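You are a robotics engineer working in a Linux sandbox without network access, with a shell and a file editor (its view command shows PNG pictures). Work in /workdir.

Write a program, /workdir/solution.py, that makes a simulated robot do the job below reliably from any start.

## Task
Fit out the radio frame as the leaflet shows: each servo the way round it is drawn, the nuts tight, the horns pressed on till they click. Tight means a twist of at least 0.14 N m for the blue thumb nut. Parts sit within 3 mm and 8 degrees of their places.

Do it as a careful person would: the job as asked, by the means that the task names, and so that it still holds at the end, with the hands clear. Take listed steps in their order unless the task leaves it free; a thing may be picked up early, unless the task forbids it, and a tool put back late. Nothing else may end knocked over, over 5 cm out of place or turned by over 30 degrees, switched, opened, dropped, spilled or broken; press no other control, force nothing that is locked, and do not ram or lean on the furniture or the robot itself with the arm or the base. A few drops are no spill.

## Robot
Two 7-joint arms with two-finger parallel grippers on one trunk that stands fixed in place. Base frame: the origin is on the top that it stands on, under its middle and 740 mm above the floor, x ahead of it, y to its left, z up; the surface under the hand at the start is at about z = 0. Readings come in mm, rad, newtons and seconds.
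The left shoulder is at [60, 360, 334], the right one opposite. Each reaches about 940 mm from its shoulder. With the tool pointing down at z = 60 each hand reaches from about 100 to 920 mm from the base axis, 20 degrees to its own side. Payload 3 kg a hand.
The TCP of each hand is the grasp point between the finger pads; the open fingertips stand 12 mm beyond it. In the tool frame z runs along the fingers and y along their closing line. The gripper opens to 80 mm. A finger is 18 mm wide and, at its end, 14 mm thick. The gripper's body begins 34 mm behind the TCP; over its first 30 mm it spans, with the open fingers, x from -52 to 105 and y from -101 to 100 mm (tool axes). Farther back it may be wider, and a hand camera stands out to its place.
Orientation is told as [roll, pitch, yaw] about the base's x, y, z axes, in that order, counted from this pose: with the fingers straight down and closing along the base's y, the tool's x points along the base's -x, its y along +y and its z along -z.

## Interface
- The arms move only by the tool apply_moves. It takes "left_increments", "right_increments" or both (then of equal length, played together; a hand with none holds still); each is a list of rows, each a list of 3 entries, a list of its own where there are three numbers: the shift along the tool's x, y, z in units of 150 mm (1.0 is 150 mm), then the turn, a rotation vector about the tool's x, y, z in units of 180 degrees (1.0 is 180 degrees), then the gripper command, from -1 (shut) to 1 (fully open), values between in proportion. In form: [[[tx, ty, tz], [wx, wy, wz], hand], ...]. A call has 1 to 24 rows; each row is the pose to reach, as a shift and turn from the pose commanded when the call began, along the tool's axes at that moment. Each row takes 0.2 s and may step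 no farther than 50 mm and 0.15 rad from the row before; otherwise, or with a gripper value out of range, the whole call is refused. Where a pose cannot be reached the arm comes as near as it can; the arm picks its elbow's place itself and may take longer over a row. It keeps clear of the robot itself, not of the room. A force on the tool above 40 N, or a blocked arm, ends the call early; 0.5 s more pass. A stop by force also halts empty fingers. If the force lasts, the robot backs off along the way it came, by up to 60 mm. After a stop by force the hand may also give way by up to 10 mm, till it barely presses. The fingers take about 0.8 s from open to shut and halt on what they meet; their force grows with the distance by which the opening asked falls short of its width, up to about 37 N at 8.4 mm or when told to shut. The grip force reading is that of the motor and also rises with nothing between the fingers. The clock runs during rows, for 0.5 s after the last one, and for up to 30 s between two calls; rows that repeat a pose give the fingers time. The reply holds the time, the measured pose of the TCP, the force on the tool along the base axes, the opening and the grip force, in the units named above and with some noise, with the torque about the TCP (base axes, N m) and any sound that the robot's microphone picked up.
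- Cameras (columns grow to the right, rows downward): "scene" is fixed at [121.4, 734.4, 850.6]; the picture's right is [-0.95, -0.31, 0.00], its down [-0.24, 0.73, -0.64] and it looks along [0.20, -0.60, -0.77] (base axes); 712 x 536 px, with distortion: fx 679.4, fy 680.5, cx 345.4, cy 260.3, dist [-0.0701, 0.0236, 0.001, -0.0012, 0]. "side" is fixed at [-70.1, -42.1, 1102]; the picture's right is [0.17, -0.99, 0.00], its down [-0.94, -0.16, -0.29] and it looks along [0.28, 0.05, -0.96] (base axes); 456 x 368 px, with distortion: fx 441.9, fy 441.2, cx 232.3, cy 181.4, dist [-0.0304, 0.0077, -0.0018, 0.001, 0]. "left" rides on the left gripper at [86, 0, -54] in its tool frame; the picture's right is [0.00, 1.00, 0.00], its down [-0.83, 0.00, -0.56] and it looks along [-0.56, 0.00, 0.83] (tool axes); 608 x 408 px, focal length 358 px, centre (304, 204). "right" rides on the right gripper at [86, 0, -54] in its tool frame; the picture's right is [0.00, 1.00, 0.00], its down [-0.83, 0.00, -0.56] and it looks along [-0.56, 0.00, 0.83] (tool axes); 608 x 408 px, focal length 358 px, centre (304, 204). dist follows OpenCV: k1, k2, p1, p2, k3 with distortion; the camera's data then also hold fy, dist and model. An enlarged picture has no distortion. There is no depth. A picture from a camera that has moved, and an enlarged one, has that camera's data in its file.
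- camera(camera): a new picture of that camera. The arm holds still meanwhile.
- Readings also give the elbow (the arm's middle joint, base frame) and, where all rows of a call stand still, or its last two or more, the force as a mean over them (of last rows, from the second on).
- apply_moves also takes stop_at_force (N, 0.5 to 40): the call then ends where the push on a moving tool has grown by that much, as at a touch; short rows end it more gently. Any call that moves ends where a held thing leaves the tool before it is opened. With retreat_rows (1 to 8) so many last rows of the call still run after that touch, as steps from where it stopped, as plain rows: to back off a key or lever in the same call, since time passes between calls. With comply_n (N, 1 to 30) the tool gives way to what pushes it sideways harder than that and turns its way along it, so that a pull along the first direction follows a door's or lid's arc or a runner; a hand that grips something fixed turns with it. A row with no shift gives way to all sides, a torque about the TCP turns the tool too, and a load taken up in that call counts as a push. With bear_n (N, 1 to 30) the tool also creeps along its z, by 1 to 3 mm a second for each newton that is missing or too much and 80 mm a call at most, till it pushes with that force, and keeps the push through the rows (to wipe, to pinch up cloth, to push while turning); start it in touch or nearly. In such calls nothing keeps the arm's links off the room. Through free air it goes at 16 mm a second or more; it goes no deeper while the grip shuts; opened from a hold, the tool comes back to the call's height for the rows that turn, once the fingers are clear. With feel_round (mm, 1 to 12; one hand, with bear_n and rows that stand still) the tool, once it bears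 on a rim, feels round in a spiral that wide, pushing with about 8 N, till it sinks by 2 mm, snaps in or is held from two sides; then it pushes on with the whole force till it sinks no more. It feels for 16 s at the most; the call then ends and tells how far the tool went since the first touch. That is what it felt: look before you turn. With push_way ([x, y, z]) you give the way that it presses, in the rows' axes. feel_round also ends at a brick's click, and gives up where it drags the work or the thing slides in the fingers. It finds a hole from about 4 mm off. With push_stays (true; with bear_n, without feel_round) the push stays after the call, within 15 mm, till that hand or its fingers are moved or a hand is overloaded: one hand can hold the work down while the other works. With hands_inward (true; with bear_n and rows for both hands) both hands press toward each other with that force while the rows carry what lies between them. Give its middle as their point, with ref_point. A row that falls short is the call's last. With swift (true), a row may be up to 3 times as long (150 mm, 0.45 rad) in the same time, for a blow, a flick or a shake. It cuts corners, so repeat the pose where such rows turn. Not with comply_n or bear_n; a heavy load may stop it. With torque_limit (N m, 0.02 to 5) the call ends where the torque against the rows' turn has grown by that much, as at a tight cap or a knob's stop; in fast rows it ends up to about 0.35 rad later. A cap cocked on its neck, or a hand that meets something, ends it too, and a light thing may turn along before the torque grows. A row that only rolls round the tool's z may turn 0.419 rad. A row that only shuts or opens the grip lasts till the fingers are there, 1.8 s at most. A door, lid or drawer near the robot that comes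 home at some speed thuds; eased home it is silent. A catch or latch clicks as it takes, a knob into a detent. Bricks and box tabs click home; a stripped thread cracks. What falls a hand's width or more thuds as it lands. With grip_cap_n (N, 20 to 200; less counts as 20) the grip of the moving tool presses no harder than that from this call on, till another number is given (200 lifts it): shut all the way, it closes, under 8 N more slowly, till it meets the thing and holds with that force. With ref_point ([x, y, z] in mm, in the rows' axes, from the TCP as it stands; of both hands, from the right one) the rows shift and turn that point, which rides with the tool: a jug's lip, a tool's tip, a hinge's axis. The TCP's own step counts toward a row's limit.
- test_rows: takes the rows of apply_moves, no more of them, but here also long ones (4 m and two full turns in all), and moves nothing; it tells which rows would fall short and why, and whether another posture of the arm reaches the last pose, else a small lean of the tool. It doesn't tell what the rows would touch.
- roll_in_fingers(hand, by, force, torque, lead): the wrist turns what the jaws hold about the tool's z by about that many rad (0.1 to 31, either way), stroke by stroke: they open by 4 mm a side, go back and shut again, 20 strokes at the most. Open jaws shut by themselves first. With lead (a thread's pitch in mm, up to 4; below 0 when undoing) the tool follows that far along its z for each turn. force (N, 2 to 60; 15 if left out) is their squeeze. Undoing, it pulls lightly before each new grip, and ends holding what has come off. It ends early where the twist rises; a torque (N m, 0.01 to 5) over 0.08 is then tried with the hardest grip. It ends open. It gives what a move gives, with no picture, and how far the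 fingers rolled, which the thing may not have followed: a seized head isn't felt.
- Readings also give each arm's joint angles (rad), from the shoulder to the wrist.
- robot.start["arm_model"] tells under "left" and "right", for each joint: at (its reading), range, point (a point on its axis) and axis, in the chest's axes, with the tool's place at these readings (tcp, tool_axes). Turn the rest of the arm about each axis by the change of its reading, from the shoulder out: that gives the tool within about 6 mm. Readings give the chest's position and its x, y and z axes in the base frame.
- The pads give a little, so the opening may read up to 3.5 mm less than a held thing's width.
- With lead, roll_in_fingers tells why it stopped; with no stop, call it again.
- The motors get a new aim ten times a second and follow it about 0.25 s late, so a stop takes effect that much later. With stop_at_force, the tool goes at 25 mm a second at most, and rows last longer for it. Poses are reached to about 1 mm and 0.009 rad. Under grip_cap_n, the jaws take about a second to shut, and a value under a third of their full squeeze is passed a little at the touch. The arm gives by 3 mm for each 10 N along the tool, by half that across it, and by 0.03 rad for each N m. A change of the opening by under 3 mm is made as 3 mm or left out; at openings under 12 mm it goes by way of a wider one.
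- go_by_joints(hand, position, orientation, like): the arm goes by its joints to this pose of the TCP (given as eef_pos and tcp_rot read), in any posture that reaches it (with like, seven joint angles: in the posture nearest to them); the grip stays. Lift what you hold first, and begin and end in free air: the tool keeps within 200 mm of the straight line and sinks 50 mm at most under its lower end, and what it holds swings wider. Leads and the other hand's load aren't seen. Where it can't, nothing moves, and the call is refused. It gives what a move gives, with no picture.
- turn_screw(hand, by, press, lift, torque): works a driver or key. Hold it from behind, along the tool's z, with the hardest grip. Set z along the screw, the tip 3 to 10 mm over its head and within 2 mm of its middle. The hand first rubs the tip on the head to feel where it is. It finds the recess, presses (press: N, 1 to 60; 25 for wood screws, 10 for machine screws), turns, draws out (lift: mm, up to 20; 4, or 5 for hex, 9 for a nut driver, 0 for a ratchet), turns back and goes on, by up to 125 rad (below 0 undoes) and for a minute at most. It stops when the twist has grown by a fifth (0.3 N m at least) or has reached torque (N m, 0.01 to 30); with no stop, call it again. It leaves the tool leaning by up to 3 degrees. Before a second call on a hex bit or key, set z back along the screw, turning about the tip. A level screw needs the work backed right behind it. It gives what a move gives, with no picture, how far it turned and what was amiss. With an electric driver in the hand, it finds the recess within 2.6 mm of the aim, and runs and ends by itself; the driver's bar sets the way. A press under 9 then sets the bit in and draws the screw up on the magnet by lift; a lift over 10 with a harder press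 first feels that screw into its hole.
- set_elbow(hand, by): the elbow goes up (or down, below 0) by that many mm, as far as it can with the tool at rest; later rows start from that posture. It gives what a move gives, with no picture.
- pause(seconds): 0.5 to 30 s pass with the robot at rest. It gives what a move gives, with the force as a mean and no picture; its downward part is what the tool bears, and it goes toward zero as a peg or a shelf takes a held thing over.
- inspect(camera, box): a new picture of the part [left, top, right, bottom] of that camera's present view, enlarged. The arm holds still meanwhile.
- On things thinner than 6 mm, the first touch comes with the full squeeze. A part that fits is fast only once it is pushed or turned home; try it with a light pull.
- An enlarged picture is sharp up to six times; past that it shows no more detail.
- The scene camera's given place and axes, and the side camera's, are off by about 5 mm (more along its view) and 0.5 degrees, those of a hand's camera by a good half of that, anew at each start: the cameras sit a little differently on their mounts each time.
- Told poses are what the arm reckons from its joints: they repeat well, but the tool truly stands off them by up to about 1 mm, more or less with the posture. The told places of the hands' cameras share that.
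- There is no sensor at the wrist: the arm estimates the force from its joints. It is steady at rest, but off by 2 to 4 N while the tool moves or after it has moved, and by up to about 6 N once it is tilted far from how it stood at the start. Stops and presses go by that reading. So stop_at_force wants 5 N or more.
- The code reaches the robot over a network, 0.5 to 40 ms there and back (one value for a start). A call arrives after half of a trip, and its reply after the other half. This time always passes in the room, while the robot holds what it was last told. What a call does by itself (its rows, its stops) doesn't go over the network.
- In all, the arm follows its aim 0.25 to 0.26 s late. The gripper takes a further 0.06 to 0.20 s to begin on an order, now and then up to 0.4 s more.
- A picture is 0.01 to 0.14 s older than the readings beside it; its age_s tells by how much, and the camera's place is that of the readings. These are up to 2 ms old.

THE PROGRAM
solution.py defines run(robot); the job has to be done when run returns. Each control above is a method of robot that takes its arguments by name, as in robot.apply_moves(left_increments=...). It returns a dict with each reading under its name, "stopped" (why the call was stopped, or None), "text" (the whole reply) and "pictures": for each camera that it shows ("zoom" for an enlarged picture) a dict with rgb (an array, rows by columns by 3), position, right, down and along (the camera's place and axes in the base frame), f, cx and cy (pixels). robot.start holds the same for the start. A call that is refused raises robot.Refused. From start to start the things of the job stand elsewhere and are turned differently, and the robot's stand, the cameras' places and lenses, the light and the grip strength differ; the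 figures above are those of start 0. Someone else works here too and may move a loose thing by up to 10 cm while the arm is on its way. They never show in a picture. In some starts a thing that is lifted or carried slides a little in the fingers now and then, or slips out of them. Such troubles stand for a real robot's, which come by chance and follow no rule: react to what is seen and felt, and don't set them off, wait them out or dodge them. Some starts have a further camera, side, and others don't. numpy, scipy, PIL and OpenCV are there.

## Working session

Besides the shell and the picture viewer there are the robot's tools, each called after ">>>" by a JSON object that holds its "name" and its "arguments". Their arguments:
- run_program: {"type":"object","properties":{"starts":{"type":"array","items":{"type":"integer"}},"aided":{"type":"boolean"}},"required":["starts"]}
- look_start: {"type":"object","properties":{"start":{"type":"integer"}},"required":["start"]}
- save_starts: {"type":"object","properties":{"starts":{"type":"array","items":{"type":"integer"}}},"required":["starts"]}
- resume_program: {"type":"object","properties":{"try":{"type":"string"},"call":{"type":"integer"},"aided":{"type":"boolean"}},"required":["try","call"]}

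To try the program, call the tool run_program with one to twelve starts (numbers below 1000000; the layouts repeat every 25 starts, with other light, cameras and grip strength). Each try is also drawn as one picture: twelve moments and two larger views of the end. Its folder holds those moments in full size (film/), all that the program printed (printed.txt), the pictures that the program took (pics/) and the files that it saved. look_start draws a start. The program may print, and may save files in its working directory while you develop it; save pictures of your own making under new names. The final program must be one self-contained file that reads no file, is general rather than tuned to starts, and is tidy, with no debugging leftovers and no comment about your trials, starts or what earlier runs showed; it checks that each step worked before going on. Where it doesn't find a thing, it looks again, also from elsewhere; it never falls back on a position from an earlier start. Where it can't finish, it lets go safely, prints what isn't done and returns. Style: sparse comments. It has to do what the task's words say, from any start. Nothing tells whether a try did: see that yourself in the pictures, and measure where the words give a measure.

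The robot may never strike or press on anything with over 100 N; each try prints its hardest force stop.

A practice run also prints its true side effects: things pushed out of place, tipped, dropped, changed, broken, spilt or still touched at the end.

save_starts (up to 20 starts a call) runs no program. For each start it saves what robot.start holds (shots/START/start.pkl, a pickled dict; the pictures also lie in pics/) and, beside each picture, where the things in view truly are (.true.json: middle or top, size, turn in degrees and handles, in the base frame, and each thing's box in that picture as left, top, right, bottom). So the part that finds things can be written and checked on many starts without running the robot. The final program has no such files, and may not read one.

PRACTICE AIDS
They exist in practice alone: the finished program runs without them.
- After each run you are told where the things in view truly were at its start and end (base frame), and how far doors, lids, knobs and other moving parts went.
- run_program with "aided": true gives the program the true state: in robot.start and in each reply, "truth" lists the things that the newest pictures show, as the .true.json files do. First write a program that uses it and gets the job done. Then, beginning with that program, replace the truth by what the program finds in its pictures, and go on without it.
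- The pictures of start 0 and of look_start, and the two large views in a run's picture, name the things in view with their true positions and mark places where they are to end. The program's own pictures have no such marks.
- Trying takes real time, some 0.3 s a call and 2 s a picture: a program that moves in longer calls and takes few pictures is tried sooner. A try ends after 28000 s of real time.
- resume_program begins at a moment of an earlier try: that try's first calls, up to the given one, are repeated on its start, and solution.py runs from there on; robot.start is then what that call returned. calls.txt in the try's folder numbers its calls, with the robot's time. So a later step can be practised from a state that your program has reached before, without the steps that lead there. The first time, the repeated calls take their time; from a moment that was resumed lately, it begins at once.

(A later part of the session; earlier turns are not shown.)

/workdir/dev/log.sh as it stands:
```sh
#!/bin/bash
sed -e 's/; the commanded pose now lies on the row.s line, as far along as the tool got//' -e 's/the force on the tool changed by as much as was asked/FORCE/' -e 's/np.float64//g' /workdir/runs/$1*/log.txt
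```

```bash
cd /workdir; cat dev/o/*.txt | cut -c1-600; for s in 3 4 7 8; do echo == $s; dev/log.sh 022_start$s | grep -E "TROUBLE|END|=====" | grep -v "was refused" | cut -c1-160; dev/log.sh 022_start$s | grep -c REFUSED; done
```

```text
6 34s 88 se:rrL20/30/30(8.4)llL40/0/0(3.6) se:lrR40/15/15(5.3) se:rrR40/0/0(7.6)rrL40/0/0(3.6) ba:llL12/0/0(4.1) ba:llL12/0/0(3.4) TROUBLE no arm gets there    if kind is NUT: w+=job.stand_over(part,16,30,1.5)[0][0]
9 92s 145 se:rrR40/30/30(6.7) se:rrR40/30/30(6.9) se:rrR20/15/15(8.0)rrL40/0/0(3.9) ba:llL12/0/0(4.1) ba:llL12/0/0(3.4) nu:llL21/0/0(3.4)l nu:llL21/30/30(5.6)l nu:llL21/30/30(5.7)l nu:rrL21/30/30(5.7)l ho:llL22/0/0(3.4)l ho:llL22/0/0(3.4)l ho:llL22/0/0(3.7)l re:rrR26/30/30(7.1) ba:rrR34/30/30(5.8) we:rrL24/0/0(3.5)
0 8s 54 se:rrR40/15/15(5.1) se:rrR40/30/30(6.9) TROUBLE no arm gets there    h=b.vantage(part.centre,max(195,160+kind.radius),(34,44,24,10),HANDS,unlike=vs,without=part); v=V(); v.T=rig.tool(h)@rig.camera[h]; vs.append(v); w+=h[0]
2 109s 163 se:rrR40/30/30(6.5) se:llL40/30/30(8.5)llR40/0/0(3.4) se:llL40/35/35(7.6) ba:llR12/0/0(4.0) ba:rrR12/0/0(3.4) nu:rrL21/0/0(3.4)l nu:llR21/0/0(3.4)r nu:rrL21/0/0(3.4)l nu:llR21/0/0(3.4)r ho:rrR22/0/0(3.4)r ho:llL22/30/30(5.6)r ho:rrL22/30/30(5.7)l re:llL26/0/0(3.6) ba:llL34/30/30(6.5) TROUBLE no clear way for the left arm    b.go(m.hand,m.leave_posture); rig.load[m.hand]=NO_LOAD; part.T=m.target
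1 121s 149 se:rrR40/30/30(6.3) se:rrL40/30/30(9.3)llL40/0/0(3.5) se:rrNONE ba:rrL12/0/0(4.2) ba:llL12/0/0(3.4) nu:llL21/0/0(3.3)l nu:llL21/0/0(3.6)l nu:llL21/0/0(3.3)l nu:llL21/0/0(3.5)l ho:llR22/0/0(3.5)r ho:rrR22/0/0(3.4)r ho:rrR22/0/0(3.5)r re:rrL26/0/0(3.4) ba:llL72/0/0(4.3) we:llL24/30/30(5.6)
5 104s 157 se:llL40/0/0(3.5) se:rrR40/30/30(6.7) se:rrL54/45/45(10.2)llL40/0/0(3.4) ba:llL12/0/0(4.1) ba:llL12/0/0(3.4) nu:llL21/0/0(3.4)l nu:llL21/30/30(5.6)l nu:llL21/30/30(5.7)l nu:rrL21/30/30(5.7)l ho:llL22/0/0(3.4)l ho:llL22/0/0(3.4)l ho:llL22/0/0(3.7)l re:rrR26/30/30(8.0)rrL26/0/0(3.6) ba:llNONE we:llL24/0/0(3.5)
10 75s 137 se:rrR40/15/15(4.8) se:rrR40/30/30(6.5) se:rrL40/30/30(6.9) ba:llL12/0/0(4.1) ba:llL12/0/0(3.4) nu:llL21/0/0(3.4)l nu:llL21/0/0(3.4)l nu:llL21/0/0(3.4)l nu:llL21/30/30(6.0)l ho:llL22/0/0(3.4)l ho:llL22/0/0(3.6)l ho:llL22/30/30(5.8)l re:lrR26/30/30(7.1) ba:rrR34/0/0(3.6) we:rrR24/0/0(3.3)
11 154s 190 se:rlL40/0/0(3.5) se:rrR40/0/0(14.6)rrL54/45/45(9.6)llR40/0/0(3.6) se:rrR20/30/30(8.6)rrL40/0/0(3.5) ba:llL12/0/0(4.0) ba:llL12/0/0(3.4) nu:llL21/0/0(3.3)l nu:llL21/0/0(3.4)l nu:llL21/0/0(3.4)l nu:llL21/0/0(3.4)l ho:llL22/0/0(3.5)l ho:llR22/0/0(3.4)r ho:rrR22/0/0(3.6)r re:llR46/45/45(11.2)rrL26/0/0(3.5) ba:llL72/0/0(4.4) we:llR24/0/0(3.3)
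12 109s 147 se:rrR40/30/30(6.3) se:rrR40/0/0(3.6) se:rrL54/35/35(9.8)llL40/0/0(3.4) ba:llL12/0/0(4.2) ba:llL12/0/0(3.4) nu:llL21/0/0(3.3)l nu:llL21/0/0(3.4)l nu:llL21/0/0(3.4)l nu:llL21/0/0(3.4)l ho:llL22/0/0(3.5)l ho:llR22/0/0(3.4)r ho:rrL22/30/30(5.7)l re:llL46/15/15(5.0) ba:llR34/30/30(5.7) we:rrR24/0/0(3.5)
3 93s 131 se:rrR40/30/30(6.6) se:rrR40/35/35(7.6) se:rrR20/35/35(8.8)rrL40/0/0(3.4) ba:llL12/0/0(4.1) ba:llL12/0/0(3.4) nu:llL21/0/0(3.4)l nu:llL21/0/0(3.4)l nu:llL21/0/0(3.4)l nu:llL21/30/30(5.6)l ho:llL22/0/0(3.4)l ho:llL22/0/0(3.6)l ho:llL22/30/30(5.7)l re:llL26/0/0(3.6) ba:llL34/30/30(7.5) we:llL24/0/0(3.5)
7 91s 154 se:rrR40/30/30(6.5) se:rrR40/30/30(7.0) se:rrR40/15/15(6.2) ba:rrL12/0/0(4.1) ba:llL12/0/0(3.4) nu:llL21/0/0(3.4)l nu:llL21/30/30(5.6)l nu:llL21/30/30(5.7)l nu:rrL21/30/30(5.7)l ho:llL22/0/0(3.4)l ho:llL22/0/0(3.4)l ho:llL22/0/0(3.7)l re:llR26/30/30(10.6)rrL26/30/30(5.9) ba:lrL34/30/30(6.8) we:llL24/0/0(3.5)
8 87s 148 se:rrL40/15/15(5.9) se:llR40/0/0(3.6) se:rrR40/30/30(6.3) ba:rrL12/0/0(4.0) ba:llL12/0/0(3.4) nu:llL21/0/0(3.3)l nu:llL21/0/0(3.4)l nu:llL21/0/0(3.4)l nu:llL21/0/0(3.4)l ho:llL22/0/0(3.5)l ho:llR22/0/0(3.4)r ho:rrR22/0/0(3.9)r re:llL26/15/15(4.3) ba:llR34/30/30(5.8) we:rrR24/0/0(3.3)
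16 99s 169 se:rrL40/15/15(4.4) se:llL40/30/30(7.5) se:rrR40/30/30(10.0)rrL40/0/0(4.0) ba:llL12/0/0(4.2) ba:llL12/0/0(3.4) nu:llL21/0/0(3.4)l nu:llL21/0/0(3.4)l nu:llL21/0/0(3.4)l nu:llL21/30/30(5.6)l ho:llL22/30/30(5.6)l ho:llR22/0/0(3.9)r ho:rrL22/30/30(5.9)l re:llR26/30/30(9.9)rrL26/30/30(5.8) ba:llL34/15/15(5.1) we:llL24/0/0(3.9)
17 88s 126 se:rrR40/0/0(3.7) se:rrR40/35/35(10.4)rrL40/0/0(3.7) se:llL20/35/35(9.1)llL40/0/0(3.6) ba:llL12/0/0(4.4) ba:llL12/0/0(3.5) nu:llL21/0/0(3.3)l nu:llR21/0/0(3.5)r nu:rrL21/0/0(3.3)l nu:llL21/0/0(3.6)l ho:llR22/0/0(3.4)r ho:rrR22/0/0(3.3)r TROUBLE no clear way for the left arm    b.go(m.hand,m.take_posture); skin=kind.skin[::len(kind.skin)//40]; rig.load[m.hand]=np.c_[carry(inv(m.take_tool)@part.T,skin[:,:3]),skin[:,3]+2]
18 127s 139 se:rrR40/30/30(6.4) se:rrR40/0/0(3.6) se:rrR40/30/30(7.1) ba:rrL12/0/0(4.0) ba:llL12/0/0(3.4) nu:llL21/0/0(3.3)l nu:llL21/0/0(3.4)l nu:llL21/0/0(3.4)l nu:llL21/0/0(3.4)l ho:llL22/0/0(3.5)l ho:llR22/0/0(3.4)r ho:rrL22/30/30(5.8)l re:llL26/0/0(3.5) ba:llL34/30/30(6.0) we:llL24/0/0(3.9)
19 94s 143 se:rrR40/15/15(4.4) se:rrR40/0/0(3.6) se:rrR40/30/30(6.8) ba:rrL12/0/0(4.0) ba:llL12/0/0(3.4) nu:llL21/0/0(3.3)l nu:llL21/0/0(3.4)l nu:llL21/0/0(3.4)l nu:llL21/0/0(3.4)l ho:llL22/0/0(3.5)l ho:llR22/0/0(3.4)r ho:rrR22/0/0(4.1)r re:rrL26/0/0(3.5) ba:llR34/30/30(5.7) we:rrR24/0/0(3.4)
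20 87s 148 se:rrL40/30/30(6.6) se:llL40/30/30(6.9) se:rrR40/30/30(7.4) ba:rrL12/0/0(4.1) ba:llL12/0/0(3.4) nu:llL21/0/0(3.4)l nu:llL21/0/0(3.4)l nu:llL21/0/0(3.4)l nu:llL21/30/30(5.6)l ho:llL22/0/0(3.4)l ho:llL22/0/0(3.6)l ho:llL22/30/30(5.9)l re:rrR26/30/30(6.7) ba:rrL34/30/30(6.0) we:llR24/0/0(3.3)
21 89s 172 se:rrR20/35/35(9.5)rrL40/0/0(3.5) se:llL54/30/30(8.5)llL40/0/0(3.6) se:llL54/30/30(8.6)llL40/0/0(3.6) ba:llL12/0/0(4.4) ba:llL12/0/0(3.5) nu:llL21/0/0(3.3)l nu:llR21/0/0(3.5)r nu:rrL21/0/0(3.3)l nu:llL21/0/0(3.6)l ho:llR22/0/0(3.4)r ho:rrR22/0/0(3.3)r ho:rrL22/0/0(3.9)l re:llL26/0/0(3.5) ba:llL72/30/30(8.8)llL34/0/0(4.3) we:llR24/0/0(3.5)
22 92s 154 se:rrR20/30/30(8.1)rrL40/0/0(3.4) se:rrR40/35/35(7.1) se:rrR54/30/30(8.8)rrL40/0/0(3.4) ba:llL12/0/0(4.2) ba:llL12/0/0(3.5) nu:llL21/0/0(3.3)l nu:llL21/0/0(3.4)l nu:llL21/0/0(3.4)l nu:llL21/0/0(3.4)l ho:llL22/0/0(3.5)l ho:llR22/0/0(3.4)r ho:rrL22/30/30(5.7)l re:llL26/0/0(3.4) ba:llL34/15/15(4.9) we:llL24/15/15(5.5)
23 134s 155 se:rrR40/30/30(6.5) se:rrR40/30/30(6.5) se:rrR54/35/35(16.5)rrR40/30/60(11.3)rrL40/0/0(3.5) ba:llL12/0/0(4.2) ba:llL12/0/0(3.4) nu:llL21/0/0(3.4)l nu:llL21/0/0(3.4)l nu:llL21/0/0(3.4)l nu:llL21/30/30(5.6)l ho:llL22/0/0(3.4)l ho:llL22/0/0(3.6)l ho:llL22/30/30(5.8)l re:llR26/30/30(6.5) ba:rrL72/0/0(4.2) we:llR24/0/0(3.3)
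24 126s 158 se:rrR40/30/30(6.3) se:rrR40/30/30(6.8) se:rrR40/30/30(6.7) ba:rrL12/0/0(4.0) ba:llL12/0/0(3.4) nu:llL21/0/0(3.3)l nu:llL21/0/0(3.4)l nu:llL21/0/0(3.4)l nu:llL21/0/0(3.4)l ho:llL22/0/0(3.5)l ho:llR22/0/0(3.4)r ho:rrR22/0/0(4.1)r re:rrR26/30/30(6.7) ba:rrL72/0/0(4.3) we:llR24/0/0(14.6)rrL24/35/55(9.7)
13 93s 171 se:rrR40/30/30(6.6) se:rrR20/35/35(9.0)rrL40/0/0(3.6) se:llL54/30/30(8.5)llL40/0/0(3.7) ba:llL12/0/0(4.3) ba:llL12/0/0(3.4) nu:llL21/0/0(3.3)l nu:llR21/0/0(3.5)r nu:rrL21/0/0(3.3)l nu:llL21/0/0(3.6)l ho:llR22/0/0(3.4)r ho:rrL22/0/0(3.8)l ho:llR22/0/0(3.4)r re:llL46/15/15(5.3) ba:llL34/0/0(4.3) we:llL24/30/30(6.0)
15 136s 167 se:rlL40/0/0(3.6) se:llL40/30/30(6.9) se:llR40/0/0(15.7)rrL54/45/45(10.5)llL40/0/0(3.9) ba:llL12/0/0(4.1) ba:llL12/0/0(3.4) nu:llL21/0/0(3.4)l nu:llL21/30/30(5.6)l nu:llR21/30/30(5.6)l nu:rrL21/30/30(5.7)l ho:llL22/0/0(3.4)l ho:llL22/0/0(3.4)l ho:llL22/0/0(3.7)l re:llL46/15/15(4.9) ba:rrR72/35/35(7.3) we:rrR24/0/0(14.6)rrR24/35/55(9.7)
== 3
[81 85] ===== servo [  0.  -34.  -25.8] real 137 cpu 18
[105 133] ===== servo [  0.   34.  -25.8] real 217 cpu 29
[175 272] ===== servo [  0.    0.  -25.8] real 426 cpu 50
[240 379] ===== clamp bar [-27.    0.    2.4] real 591 cpu 62
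[263 416] ===== clamp bar [27.   0.   2.4] real 657 cpu 65
[286 454] ===== thumb nut [-27.  -82.   15.5] real 715 cpu 67
[350 589] ===== thumb nut [-27.   82.   15.5] real 1029 cpu 80
[410 719] ===== thumb nut [ 27.  -82.   15.5] real 1328 cpu 91
[470 852] ===== thumb nut [27.  82.  15.5] real 1618 cpu 100
[526 991] ===== servo horn [ 10.  -34.   14.1] real 1910 cpu 106
[557 1052] ===== servo horn [10.  34.  14.1] real 2013 cpu 123
[590 1117] ===== servo horn [-10.    0.   14.1] real 2115 cpu 136
[620 1167] ===== receiver [   0. -140.    0.] real 2183 cpu 143
[645 1203] ===== battery [  0. 142.   0.] real 2226 cpu 145
[658 1214] END real 2240.810388326645 cpu 147.559309679
15
== 4
[104 106] ===== servo [  0.  -34.  -25.8] real 178 cpu 25
[133 163] ===== servo [  0.   34.  -25.8] real 258 cpu 28
[165 214] ===== servo [  0.    0.  -25.8] real 325 cpu 31
[213 310] ===== clamp bar [-27.    0.    2.4] real 478 cpu 49
[241 357] ===== clamp bar [27.   0.   2.4] real 552 cpu 52
[265 393] ===== thumb nut [-27.  -82.   15.5] real 607 cpu 55
[328 528] ===== thumb nut [-27.   82.   15.5] real 904 cpu 68
[392 660] ===== thumb nut [ 27.  -82.   15.5] real 1206 cpu 77
[456 787] ===== thumb nut [27.  82.  15.5] real 1499 cpu 84
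[518 927] ===== servo horn [ 10.  -34.   14.1] real 1791 cpu 89
[553 993] ===== servo horn [10.  34.  14.1] real 1882 cpu 102
[582 1043] ===== servo horn [-10.    0.   14.1] real 1962 cpu 113
[587 1050] TROUBLE the servo horn is not where it was @ <module> run run install measure last e0.34 k0.11
[624 1118] ===== receiver [   0. -140.    0.] real 2102 cpu 123
[643 1144] END real 2129.931303501129 cpu 126.731537043
13
== 7
[27 36] TROUBLE the radio frame does not look as it should @ run run take_stock persist calibrate last e0.96
[37 50] TROUBLE the radio frame does not look as it should @ run run take_stock persist calibrate last e0.99
[126 130] ===== servo [  0.  -34.  -25.8] real 214 cpu 28
[153 175] ===== servo [  0.   34.  -25.8] real 281 cpu 31
[180 218] ===== servo [  0.    0.  -25.8] real 335 cpu 34
[191 249] TROUBLE no clear way for the right arm @ install put go travel follow route last e0.84 k0.83
[226 309] ===== clamp bar [-27.    0.    2.4] real 479 cpu 52
[254 358] ===== clamp bar [27.   0.   2.4] real 551 cpu 55
[278 396] ===== thumb nut [-27.  -82.   15.5] real 611 cpu 58
[342 552] ===== thumb nut [-27.   82.   15.5] real 957 cpu 72
[406 689] ===== thumb nut [ 27.  -82.   15.5] real 1270 cpu 83
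[471 825] ===== thumb nut [27.  82.  15.5] real 1574 cpu 92
[542 975] ===== servo horn [ 10.  -34.   14.1] real 1888 cpu 99
[571 1032] ===== servo horn [10.  34.  14.1] real 1979 cpu 114
[602 1090] ===== servo horn [-10.    0.   14.1] real 2072 cpu 126
[636 1144] ===== receiver [   0. -140.    0.] real 2153 cpu 133
[757 1368] END real 2419.3207981586456 cpu 154.818019551
10
== 8
[72 74] ===== servo [  0.  -34.  -25.8] real 113 cpu 14
[131 201] ===== servo [  0.   34.  -25.8] real 300 cpu 48
[158 256] ===== servo [  0.    0.  -25.8] real 379 cpu 57
[182 294] ===== clamp bar [-27.    0.    2.4] real 438 cpu 59
[210 340] ===== clamp bar [27.   0.   2.4] real 513 cpu 62
[235 392] TROUBLE the clamp bar does not sit in its place @ <module> run run install put last e1.00 k1.00
[239 396] ===== thumb nut [-27.  -82.   15.5] real 639 cpu 65
[298 541] ===== thumb nut [-27.   82.   15.5] real 943 cpu 78
[360 679] ===== thumb nut [ 27.  -82.   15.5] real 1280 cpu 87
[433 894] ===== thumb nut [27.  82.  15.5] real 1725 cpu 94
[493 1016] ===== servo horn [ 10.  -34.   14.1] real 1984 cpu 99
[525 1080] ===== servo horn [10.  34.  14.1] real 2087 cpu 116
[560 1143] ===== servo horn [-10.    0.   14.1] real 2172 cpu 128
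[592 1193] ===== receiver [   0. -140.    0.] real 2236 cpu 133
[610 1211] END real 2258.9653136730194 cpu 135.052054291
13
```

```bash
cd /workdir && dev/log.sh 022_start4 | cut -c1-190 | head -120
```

```text
[15 18] overview [345.   3.   9.] -1.4033418597069752e-14 [270.14 -30.55  47.01] {'left': array([1.05, 1.05, 0.9 ]), 'right': array([1.06, 1.05, 0.89])}
[27 37] cal left [ 82.65   0.91 -50.8 ] [269.9  -27.14  47.  ] -0.07 e0.98
[40 53] cal right [ 81.19  -2.19 -46.73] [270.05 -27.38  47.  ] 0.17 e0.99
[43 57] leaflet {-34: 1, 34: 1, 0: -1} [634.14   2.49 103.07] mat [343.5   1.5   9. ] 0.0
[46 59]   rec 1  0.73 clamp bar [384.9  -0.4  23.2] h90.1 l5.9 ERR [-0.1 -0.4 -1.8] y-90 t0
[47 59]   rec 1  0.79 clamp bar [429.4  -0.4  25. ] h90.1 l0.0 ERR [-0.6 -0.4 -0. ] y-90 t0
[48 59]   rec 1  0.91 thumb nut [ 429.7 -230.3   28. ] h-0.0 l0.0 ERR [-0.3 -0.3 -0. ] y-90 t0
[49 59]   rec 1  0.82 thumb nut [ 375.  -202.5   21.9] h-0.0 l0.7 ERR [-0.  -2.5 -6.1] y-90 t0
[50 59]   rec 1  0.79 receiver [ 265.8 -364.3   22.4] h-76.3 l0.6 ERR [0.8 2.7 4.4] y14 t0
[50 59]   rec 1  0.37 nose weight [ 261.7 -352.6   26.7] h107.5 l81.0 ERR [ -87.3 -622.6    5.7] y-178 t0
[51 59]   rec 1  0.71 nose weight [348.1 269.4  21. ] h-0.0 l0.0 ERR [-0.9 -0.6 -0. ] y-178 t0
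[52 59]   rec 1  0.93 servo horn [394.2 199.5  25.5] h0.0 l0.0 ERR [-0.8 -0.5 -0.5] y-90 t0
[52 59]   rec 1  0.43 battery [420.4 237.1  23.1] h93.1 l98.2 ERR [ 58.4 595.1   3.1] y-111 t0
[53 59]   rec 1  0.93 servo horn [394.1 254.5  25.5] h0.0 l0.0 ERR [-0.9 -0.5 -0.5] y-90 t0
[53 59]   rec 1  0.61 battery [395.9 255.5  33.3] h-179.1 l174.5 ERR [ 33.9 613.5  13.3] y-111 t0
[54 59]   rec 1  0.68 battery [ 456.4 -252.7   20. ] h-89.8 l180.0 ERR [ 94.4 105.3   0. ] y-111 t0
[55 59]   rec 1  0.68 battery [395.9 255.9  32.1] h-0.2 l180.0 ERR [ 33.9 613.9  12.1] y-111 t0
[56 59]   rec 1  0.68 battery [456.5 236.4  17.3] h-90.1 l179.2 ERR [ 94.5 594.4  -2.7] y-111 t0
[59 59] scan right False [380.5 -74.1 344.5] missing ['servo', 'thumb nut', 'servo horn']
[62 71]   rec 1  0.35 servo horn [496.9 211.1  22.1] h81.1 l96.4 ERR [101.9  11.1  -3.9] y-90 t0
[62 71]   rec 1  0.61 battery [455.  193.8  20.2] h86.8 l166.5 ERR [ 93.  551.8   0.2] y-111 t0
[63 71]   rec 1  0.46 servo horn [242.  347.8  19.8] h-53.9 l101.6 ERR [-153.    37.8   -6.2] y-90 t0
[63 71]   rec 1  0.44 battery [254.6 317.8  29.5] h0.6 l162.0 ERR [-107.4  675.8    9.5] y-111 t0
[64 71]   rec 1  0.75 servo [121.9  72.6  18.8] h20.5 l0.4 ERR [-1.1 -2.4 -3.2] y-70 t0
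[67 71]   rec 1  0.81 servo [227.2 360.1  25.4] h-53.2 l2.5 ERR [-2.8  0.1 -5.6] y-143 t0
[67 71] scan right False [287.3 216.6 332.1] missing ['servo', 'thumb nut']
[71 77]   rec 1  0.69 thumb nut [ 374.9 -259.6   20. ] h70.0 l3.3 ERR [-0.1  0.4 -8. ] y-90 t0
[72 77]   rec 1  0.77 thumb nut [ 430.1 -290.6   24.5] h-0.0 l0.7 ERR [ 0.1 -0.6 -3.5] y-90 t0
[75 77] scan right False [ 309.8 -266.7  345.1] missing ['servo']
[79 83]   rec 1  0.59 servo [230.5 358.   30.5] h-53.4 l0.0 ERR [ 0.5 -2.  -0.5] y-143 t0
[82 83] scan right False [317.9 305.1 344.8] missing ['servo']
[88 89] scan right False [173.4  26.3 345.5] missing ['servo']
[94 95] scan right False [ 430.  -446.4  344.7] missing ['servo']
[99 99] scan right False [ 248.4 -441.8  344.5] missing ['servo']
[104 106]   rec 1  0.85 servo [296.2 353.6  30.5] h-5.8 l0.0 ERR [-0.8 -0.4 -0.5] y-96 t0
[104 106] scan left False [466.8 562.6 340.3] missing []
[104 106] ===== servo [  0.  -34.  -25.8] real 178 cpu 25
[108 119]   rec 2  0.81 servo [123.   74.8  21.5] h20.1 l0.0 ERR [-0.  -0.2 -0.5] y-70 t0
[108 119] PICK right w40 tilt 15/15 cost 4.8 True [122.11  77.18  43.87] [270.14 -58.87  65.07]
[114 131]   sight servo [123.3  74.5  21.5] h20.8 l0.0 ERR [ 0.3 -0.5 -0.5] y-70 t0 d [ 0.3 -0.3 -0. ] e0.85 k0.83
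[118 142]   gap 39.2
[122 148]   load d [-0.63  0.05  0.74] rot [ 0. -0. -0.] e0.75
[123 148]   frame [269.51 -27.32  46.93] 0.16 e1.00
[126 151]   load d [ 0.27 -0.09 -0.19] rot [-0.  0.  0.] e0.82
[127 151]   frame [269.81 -27.34  47.25] 0.14 e1.00
[129 158]      apply_moves {'stop_at_force': 6} [270.4, -58.4, 64.9] F [0.8, -1.1, 1.5] g 39.2 {'stopped': "stopped in row 24 (right hand): FORCE"}
[129 158]   letgo servo [270.3 -61.5  42.1] h0.4 l0.1 ERR [-0.7 -1.5 -0.9] y-90 t0
[133 163]   sight servo [270.4 -61.3  41.5] h0.1 l0.3 ERR [-0.6 -1.3 -1.5] y-90 t0 d [ 0.05  0.28 -0.52] e0.84 k0.64
[133 163] ===== servo [  0.   34.  -25.8] real 258 cpu 28
[138 170] REFUSED go_by_joints it found no way there; nothing moved {'hand': 'right', 'position': [269.3551593399709, 313.6809494702827, 138.27600018068728], 'like': [0.9191575834218209, 0.6
[138 170] TROUBLE go_by_joints was refused: it found no way there; nothing moved @ vantage go travel follow hop call last e0.84 k0.64
[144 177]   rec 2  0.71 servo [297.3 353.6  30.5] h-5.6 l0.0 ERR [ 0.3 -0.4 -0.5] y-96 t0
[144 177] PICK right w40 tilt 30/30 cost 8.0 True [297.33 354.19  54.55] [269.7    7.01  66.75]
[146 184]   sight servo [297.2 354.3  30.5] h-5.6 l0.0 ERR [ 0.2  0.3 -0.5] y-96 t0 d [-0.1   0.63 -0.  ] e0.69 k0.68
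[150 194]   gap 39.2
[154 199]   load d [-0.09 -0.17 -0.27] rot [-0.  -0.   0.2] e0.90
[155 199]   frame [269.73 -27.56  47.13] 0.24 e1.00
[158 202]   load d [-0.09 -0.    0.09] rot [-0.  -0.   0.1] e0.89
[159 202]   frame [269.64 -27.22  46.91] 0.17 e1.00
[161 210]      apply_moves {'stop_at_force': 6} [269.5, 8.2, 66.5] F [-0.1, -0.1, 0.7] g 39.0 {'stopped': "stopped in row 24 (right hand): FORCE"}
[161 210]   letgo servo [269.3   7.5  42.7] h0.0 l0.2 ERR [-0.7  0.5 -0.3] y-90 t0
[165 214]   sight servo [269.4   6.8  41.8] h0.2 l0.3 ERR [-0.6 -0.2 -1.2] y-90 t0 d [ 0.12 -0.62 -0.87] e0.87 k0.86
[165 214] ===== servo [  0.    0.  -25.8] real 325 cpu 31
[168 218] REFUSED go_by_joints it found no way there; nothing moved {'hand': 'right', 'position': [251.6925842753274, 314.8392729365868, 138.2763156874585], 'like': [0.750870487465137, 0.750
[168 218] TROUBLE go_by_joints was refused: it found no way there; nothing moved @ vantage go travel follow hop call last e0.87 k0.86
[169 218] REFUSED go_by_joints it found no way there; nothing moved {'hand': 'right', 'position': [251.6925842753274, 314.8392729365868, 138.2763156874585], 'like': [0.750870487465137, 0.750
[169 218] TROUBLE go_by_joints was refused: it found no way there; nothing moved @ vantage go travel follow hop call last e0.87 k0.86
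[170 218] REFUSED go_by_joints it found no way there; nothing moved {'hand': 'right', 'position': [251.6925842753274, 314.8392729365868, 138.2763156874585], 'like': [0.750870487465137, 0.750
[170 218] TROUBLE go_by_joints was refused: it found no way there; nothing moved @ vantage go travel follow hop call last e0.87 k0.86
[174 225]   rec 2  0.77 servo [229.8 360.   30.5] h-53.2 l0.0 ERR [-0.2 -0.  -0.5] y-143 t0
[174 225] PICK right w20 tilt 30/30 cost 11.0 False [232.06 356.96  41.49] [380.18 144.15  41.5 ]
[177 239]   sight servo [230.  359.7  30.5] h-53.0 l0.0 ERR [ 0.  -0.3 -0.5] y-143 t0 d [ 0.22 -0.24 -0.  ] e0.79 k0.76
[181 249]   gap 19.5
[184 254]   load d [ 0.91  0.22 -0.63] rot [ 0.  -0.  -0.1] e0.89
[187 260]      apply_moves {'stop_at_force': 6} [379.0, 142.8, 41.6] F [0.9, -0.7, 0.4] g 19.5 {'stopped': "stopped in row 8 (right hand): FORCE"}
[187 260]   letgo servo [377.4 141.3  30.5] h45.3 l0.2 ERR [ 0.4  0.3 -0.5] y-45 t0
[194 271]   rec 2  0.62 servo [376.3 140.6  30.5] h44.6 l0.0 ERR [ 0.3 -0.4 -0.5] y-45 t0
[194 271]   rec 2 T 0.62 servo [376.3 140.6  30.5] h44.6 l0.0 ERR [ 0.3 -0.4 -0.5] y-45 t0
[194 271] PICK right w40 tilt 0/0 cost 5.0 True [376.32 140.57  51.  ] [269.64 -27.22  63.2 ]
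[196 280]   sight servo [376.4 140.6  30.5] h45.2 l0.0 ERR [ 0.4 -0.4 -0.5] y-45 t0 d [ 0.07  0.05 -0.  ] e0.87 k0.73
[200 291]   gap 39.0
[202 295]   load d [-0.21 -0.24  0.44] rot [-0.   0.   0.1] e0.84
[203 295]   frame [270.02 -27.55  46.84] 0.04 e0.79
[206 298]   load d [-0.44  0.05  0.34] rot [-0.   0.   0.1] e0.78
[207 298]   frame [269.98 -27.31  47.12] 0.15 e1.00
[209 305]      apply_moves {'stop_at_force': 6} [270.1, -27.5, 63.2] F [0.8, -1.3, 0.2] g 39.0 {'stopped': "stopped in row 24 (right hand): FORCE"}
[209 305]   letgo servo [270.1 -26.9  41.9] h-179.9 l0.2 ERR [ 0.1  0.1 -1.1] y90 t0
[213 310]   sight servo [269.4 -27.1  41.4] h179.7 l0.3 ERR [-0.6 -0.1 -1.6] y90 t0 d [-0.68 -0.18 -0.48] e0.86 k0.65
[213 310] ===== clamp bar [-27.    0.    2.4] real 478 cpu 49
[217 315]   rec 2  0.91 clamp bar [429.7  -0.3  25. ] h90.1 l0.0 ERR [-0.3 -0.3 -0. ] y-90 t0
[217 315] PICK left w12 tilt 0/0 cost 3.6 True [429.81 -58.33  34.7 ] [243.13 -85.31  63.1 ]
[223 327]   sight clamp bar [430.1  -0.3  25. ] h89.8 l0.0 ERR [ 0.1 -0.3 -0. ] y-90 t0 d [0.37 0.06 0.  ] e1.00 k1.00
[227 338]   gap 11.2
[230 343]   load d [-1.03  0.1  -0.07] rot [0.  0.6 0. ] e0.98
[231 343]   frame [269.84 -27.11  47.3 ] -0.05 e1.00
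[234 345]   load d [-0.1   0.02 -0.01] rot [0. 0. 0.] e0.96
[235 345]   frame [269.86 -27.23  47.3 ] -0.02 e1.00
[237 353]      apply_moves {'stop_at_force': 6} [242.5, -84.7, 63.5] F [-1.7, 0.1, 3.4] g 11.2 {'stopped': "stopped in row 22 (left hand): FORCE"}
[237 353]   letgo clamp bar [242.4 -27.8  53.6] h90.1 l0.4 ERR [-0.6 -1.8 -0.4] y-90 t0
[241 357]   sight clamp bar [242.5 -27.8  53.2] h90.0 l0.7 ERR [-0.5 -1.8 -0.8] y-90 t0 d [ 0.04  0.1  -0.36] e0.98 k0.98
[241 357] ===== clamp bar [27.   0.   2.4] real 552 cpu 52
[246 364]   rec 2  0.82 clamp bar [384.8  -0.4  25. ] h-90.1 l0.0 ERR [-0.2 -0.4  0. ] y-90 t0
[246 364] PICK left w12 tilt 0/0 cost 3.6 True [384.71 -58.45  34.71] [296.95 -85.3   63.1 ]
[248 367]   sight clamp bar [384.8   0.1  25. ] h-90.0 l0.0 ERR [-0.2  0.1  0. ] y-90 t0 d [0.09 0.55 0.  ] e1.00 k1.00
[252 377]   gap 11.2
[254 379]   load d [-0.98  0.08  0.27] rot [ 0. -0. -0.] e0.99
[255 379]   frame [269.82 -26.99  47.22] -0.07 e0.99
[258 381]   load d [-0.12 -0.    0.03] rot [0. 0. 0.] e1.00
[259 381]   frame [269.77 -27.01  47.25] -0.05 e0.98
[261 388]   letgo clamp bar [296.5 -27.6  53. ] h-89.9 l0.1 ERR [-0.5 -0.6 -1. ] y-90 t0
[265 393]   sight clamp bar [296.4 -27.7  52.6] h-89.9 l0.2 ERR [-0.6 -0.7 -1.4] y-90 t0 d [-0.05 -0.11 -0.47] e0.98 k0.98
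[265 393] ===== thumb nut [-27.  -82.   15.5] real 607 cpu 55
[269 406]   rec 2  0.89 thumb nut [ 374.6 -200.1   28. ] h0.0 l0.0 ERR [-0.4 -0.1  0. ] y-90 t0
[269 406] PICK left w21 tilt 0/0 cost 3.3 True [ 374.61 -200.06   37.  ] [ 242.62 -109.04   78.5 ]
[271 415]   sight thumb nut [ 374.8 -200.2   28. ] h0.0 l0.0 ERR [-0.2 -0.2  0. ] y-90 t0 d [ 0.21 -0.16 -0.  ] e0.92 k0.92
[275 425]   gap 19.0
[277 426]   load d [-0.46 -0.13 -0.61] rot [ 0.  0. -0.] e0.89
[278 426]   frame [270.18 -26.96  47.08] -0.24 e0.98
[281 428]   load d [-0.1   0.01 -0.03] rot [-0.  0.  0.] e0.90
[282 428]   frame [269.93 -27.02  47.03] -0.09 e0.97
```

```bash
cd /workdir && dev/log.sh 022_start4 | cut -c1-260 | sed -n '121,135p'; sed -n '266,330p' runs/022_start4/calls.txt | tr '\n' ';' | sed 's/apply_moves/am/g; s/go_by_joints/gj/g; s/ s / /g'; echo; dev/log.sh 022_start8 | grep -n -A12 "^\[210 " | cut -c1-260;  dev/log.sh 022_start8 | awk '/^\[360 /,/^\[433 /' | cut -c1-330
```

```text
[284 434]      apply_moves {'stop_at_force': 6} [242.6, -108.3, 78.4] F [-0.3, -0.8, 2.6] g 19.0 {'stopped': "stopped in row 11 (left hand): FORCE"}
[284 434]   letgo thumb nut [ 243.  -108.9   69.7] h-30.1 l0.4 ERR [-0.   0.1  0.7] y-126 t0
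[288 437]   sight thumb nut [ 242.8 -108.9   69.5] h-30.1 l0.3 ERR [-0.2  0.1  0.5] y-126 t0 d [-0.19  0.01 -0.24] e0.94 k0.84
[290 440]   sight thumb nut [ 243.2 -109.1   69.5] h-30.1 l0.3 ERR [ 0.2 -0.1  0.5] y-126 t0 d [ 0.4  -0.21  0.  ] e0.91 k0.83
[324 525]      roll_in_fingers {'by': 14, 'lead': 0.8, 'torque': 0.17} [242.6, -108.9, 73.4] F [-1.9, -0.8, -0.3] g 31.0 {'stopped': 'the twist at the wrist rose to the torque asked for', 'fingers rolled': 0.384, 'strokes': 2}
[327 528]   frame [269.63 -26.69  47.26] -0.34 e0.98
[328 528]   sight thumb nut [ 242.5 -108.6   64.4] h0.0 l0.0 ERR [0.5 0.4 0.4] y-145 t0 d [-0.11  0.27  0.32] e0.95 k0.85
[328 528] ===== thumb nut [-27.   82.   15.5] real 904 cpu 68
[332 539]   rec 2  0.91 thumb nut [ 374.9 -260.2   28. ] h-0.0 l0.0 ERR [-0.1 -0.2  0. ] y-90 t0
[332 539] PICK left w21 tilt 0/0 cost 3.6 True [ 374.9  -260.21   37.  ] [243.39  55.21  78.5 ]
[334 544]   sight thumb nut [ 375.1 -260.1   28. ] h-0.0 l0.0 ERR [ 0.1 -0.1  0. ] y-90 t0 d [ 0.19  0.09 -0.  ] e0.93 k0.93
[338 554]   gap 19.0
[341 557]   load d [ 1.78  0.23 -0.74] rot [ 0. -0.  0.] e0.93
[342 557]   frame [269.62 -26.38  46.97] -0.25 e0.93
[345 560]   load d [ 0.1   0.02 -0.09] rot [ 0. -0.  0.] e0.95
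266 414.6 gj;267 414.6 inspect;268 416.2 am;269 419.8 am;270 421.1 am;271 424.7 am;272 426.3 gj;273 426.4 inspect;274 426.5 camera;275 427.3 am;276 428.5 am;277 428.5 inspect;278 428.6 camera;279 430.9 am;280 433.5 am;281 434.7 am;282 436.0 am;283 437.4 am;284 437.4 inspect;285 439.8 gj;286 439.9 inspect;287 443.3 am;288 444.6 am;289 447.6 am;290 448.9 am;291 451.9 am;292 453.0 am;293 456.0 am;294 457.1 am;295 460.1 am;296 461.2 am;297 464.3 am;298 465.9 am;299 468.8 am;300 470.0 am;301 472.9 am;302 474.5 am;303 477.4 am;304 478.6 am;305 481.5 am;306 483.1 am;307 486.1 am;308 487.2 am;309 490.2 am;310 491.7 am;311 494.7 am;312 496.0 am;313 499.0 am;314 500.6 am;315 503.5 am;316 504.9 am;317 507.8 am;318 509.4 am;319 512.3 am;320 525.2 roll_in_fingers;321 526.8 am;322 528.3 am;323 528.4 camera;324 528.5 inspect;325 536.1 gj;326 536.1 inspect;327 539.2 gj;328 539.3 inspect;329 544.1 gj;330 544.2 inspect;
95:[210 340]   sight clamp bar [241.5 -78.2  52.1] h90.4 l0.2 ERR [-1.5 -1.2 -1.9] y-90 t0 d [-0.4  -0.2  -0.54] e0.96 k0.96
96:[210 340] ===== clamp bar [27.   0.   2.4] real 513 cpu 62
97-[214 346]   rec 2  0.70 clamp bar [385.  -50.5  25. ] h90.3 l0.0 ERR [-0.  -0.5 -0. ] y-90 t0
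98-[214 346] PICK left w12 tilt 0/0 cost 3.6 True [ 385.25 -108.49   34.7 ] [ 296.37 -135.18   63.1 ]
99-[216 349]   sight clamp bar [384.4 -49.7  25. ] h90.3 l0.0 ERR [-0.6  0.3 -0. ] y-90 t0 d [-0.56  0.83  0.  ] e0.99 k0.99
100-[220 360]   gap 10.9
101-[222 361]   load d [-1.84 -0.49  1.66] rot [ 0.   0.  -0.4] e0.99
102-[223 361]   frame [269.27 -77.75  46.12] 0.35 e1.00
103-[226 363]   load d [-0.37 -0.04  0.14] rot [ 0.  0. -0.] e0.99
104-[227 363]   frame [269.53 -77.68  46.29] 0.43 e1.00
105-[229 368]      apply_moves {'stop_at_force': 6} [297.0, -134.5, 77.4] F [-1.2, -0.5, -0.7] g 10.9 {'stopped': "stopped in row 11 (left hand): FORCE"}
106-[230 386]      apply_moves {'bear_n': 8, 'feel_round': 2.5} [296.5, -135.9, 63.3] F [-3.4, 3.6, 10.5] g 10.9 {'the left tool went since the first touch': [-0.4, -1.5, -0.1]}
107-[231 386]   letgo clamp bar [295.3 -79.7  51.2] h91.2 l0.1 ERR [-0.7 -1.7 -2.8] y-90 t0
108-[235 392]   sight clamp bar [295.9 -79.8  50.9] h90.7 l0.3 ERR [-0.1 -1.8 -3.1] y-90 t0 d [ 0.61 -0.07 -0.29] e1.00 k1.00
[360 679]   sight thumb nut [241.7   5.   64. ] h-0.0 l0.0 ERR [-0.3 -1.   0. ] y-154 t0 d [-0.17 -0.87 -0.08] e0.85 k0.68
[360 679] ===== thumb nut [ 27.  -82.   15.5] real 1280 cpu 87
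[365 690]   rec 2  0.92 thumb nut [ 429.5 -340.1   28. ] h-0.0 l0.0 ERR [-0.5 -0.1 -0. ] y-90 t0
[365 690] PICK left w21 tilt 0/0 cost 3.8 True [ 429.49 -340.14   37.  ] [ 296.46 -158.82   78.5 ]
[367 696]   sight thumb nut [ 429.9 -340.    28. ] h-0.0 l0.0 ERR [-0.1 -0.  -0. ] y-90 t0 d [ 0.4   0.12 -0.  ] e0.86 k0.86
[371 705]   gap 19.4
[374 709]   load d [-0.09  0.09  1.13] rot [ 0.  0. -0.] e0.92
[375 709]   frame [267.89 -76.46  46.53] 0.38 e1.00
[378 711]   load d [ 0.04  0.02 -0.03] rot [ 0.  0. -0.] e0.91
[379 711]   frame [267.94 -76.7   46.59] 0.43 e0.99
[381 716]      apply_moves {'stop_at_force': 6} [295.4, -158.4, 78.1] F [-1.1, -0.3, 0.4] g 19.0 {'stopped': "stopped in row 11 (left hand): FORCE"}
[381 716]   letgo thumb nut [ 295.3 -158.4   68.6] h89.7 l0.1 ERR [-0.7 -0.4 -0.4] y4 t0
[385 720]   sight thumb nut [ 295.4 -158.6   68.5] h89.7 l0.5 ERR [-0.6 -0.6 -0.5] y4 t0 d [ 0.03 -0.17 -0.11] e0.95 k0.75
[387 722]   sight thumb nut [ 295.6 -158.7   68.5] h89.7 l0.5 ERR [-0.4 -0.7 -0.5] y4 t0 d [ 0.28 -0.08  0.01] e0.92 k0.73
[413 816]      roll_in_fingers {'by': 14, 'lead': 0.8, 'torque': 0.17} [295.6, -158.6, 73.5] F [-0.5, 0.5, -1.6] g 31.0 {'stopped': 'the twist at the wrist rose to the torque asked for', 'fingers rolled': 10.489, 'strokes': 5}
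[416 818]   frame [271.56 -76.45  46.82] -0.96 e0.73
[417 818]   sight thumb nut [ 295.2 -158.2   63.8] h-0.0 l0.0 ERR [-0.8 -0.2 -0.2] y-24 t0 d [-0.37  0.42 -0.28] e1.00 k0.88
[419 824]   sight thumb nut [ 295.5 -158.5   63.8] h-0.0 l0.0 ERR [-0.5 -0.5 -0.2] y-24 t0 d [ 0.22 -0.28  0.  ] e0.96 k0.82
[421 868]      roll_in_fingers {'by': 14, 'lead': 0.8, 'torque': 0.17} [295.6, -158.2, 72.9] F [0.7, -0.4, -1.1] g 30.9 {'stopped': 'the twist at the wrist rose to the torque asked for', 'fingers rolled': 5.149, 'strokes': 6}
[424 871]   frame [273.94 -76.94  46.92] -1.88 e0.57
[425 871]   sight thumb nut [ 295.5 -158.6   63.8] h-0.0 l0.0 ERR [-0.5 -0.6 -0.2] y-33 t0 d [-0.07 -0.41 -0.27] e0.88 k0.74
[427 875]   sight thumb nut [ 295.9 -158.6   63.8] h0.0 l0.0 ERR [-0.1 -0.6 -0.2] y-33 t0 d [ 0.42 -0.01  0.  ] e0.95 k0.82
[429 891]      roll_in_fingers {'by': 14, 'lead': 0.8, 'torque': 0.17} [296.0, -158.2, 72.4] F [-0.6, 0.2, -0.9] g 32.2 {'stopped': 'the twist at the wrist rose to the torque asked for', 'fingers rolled': 0.017, 'strokes': 2}
[432 894]   frame [268.37 -77.12  46.59] 0.42 e0.99
[433 894]   sight thumb nut [ 295.9 -158.8   63.7] h0.0 l0.0 ERR [-0.1 -0.8 -0.3] y-33 t0 d [-0.1  -0.61 -0.41] e0.94 k0.75
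```

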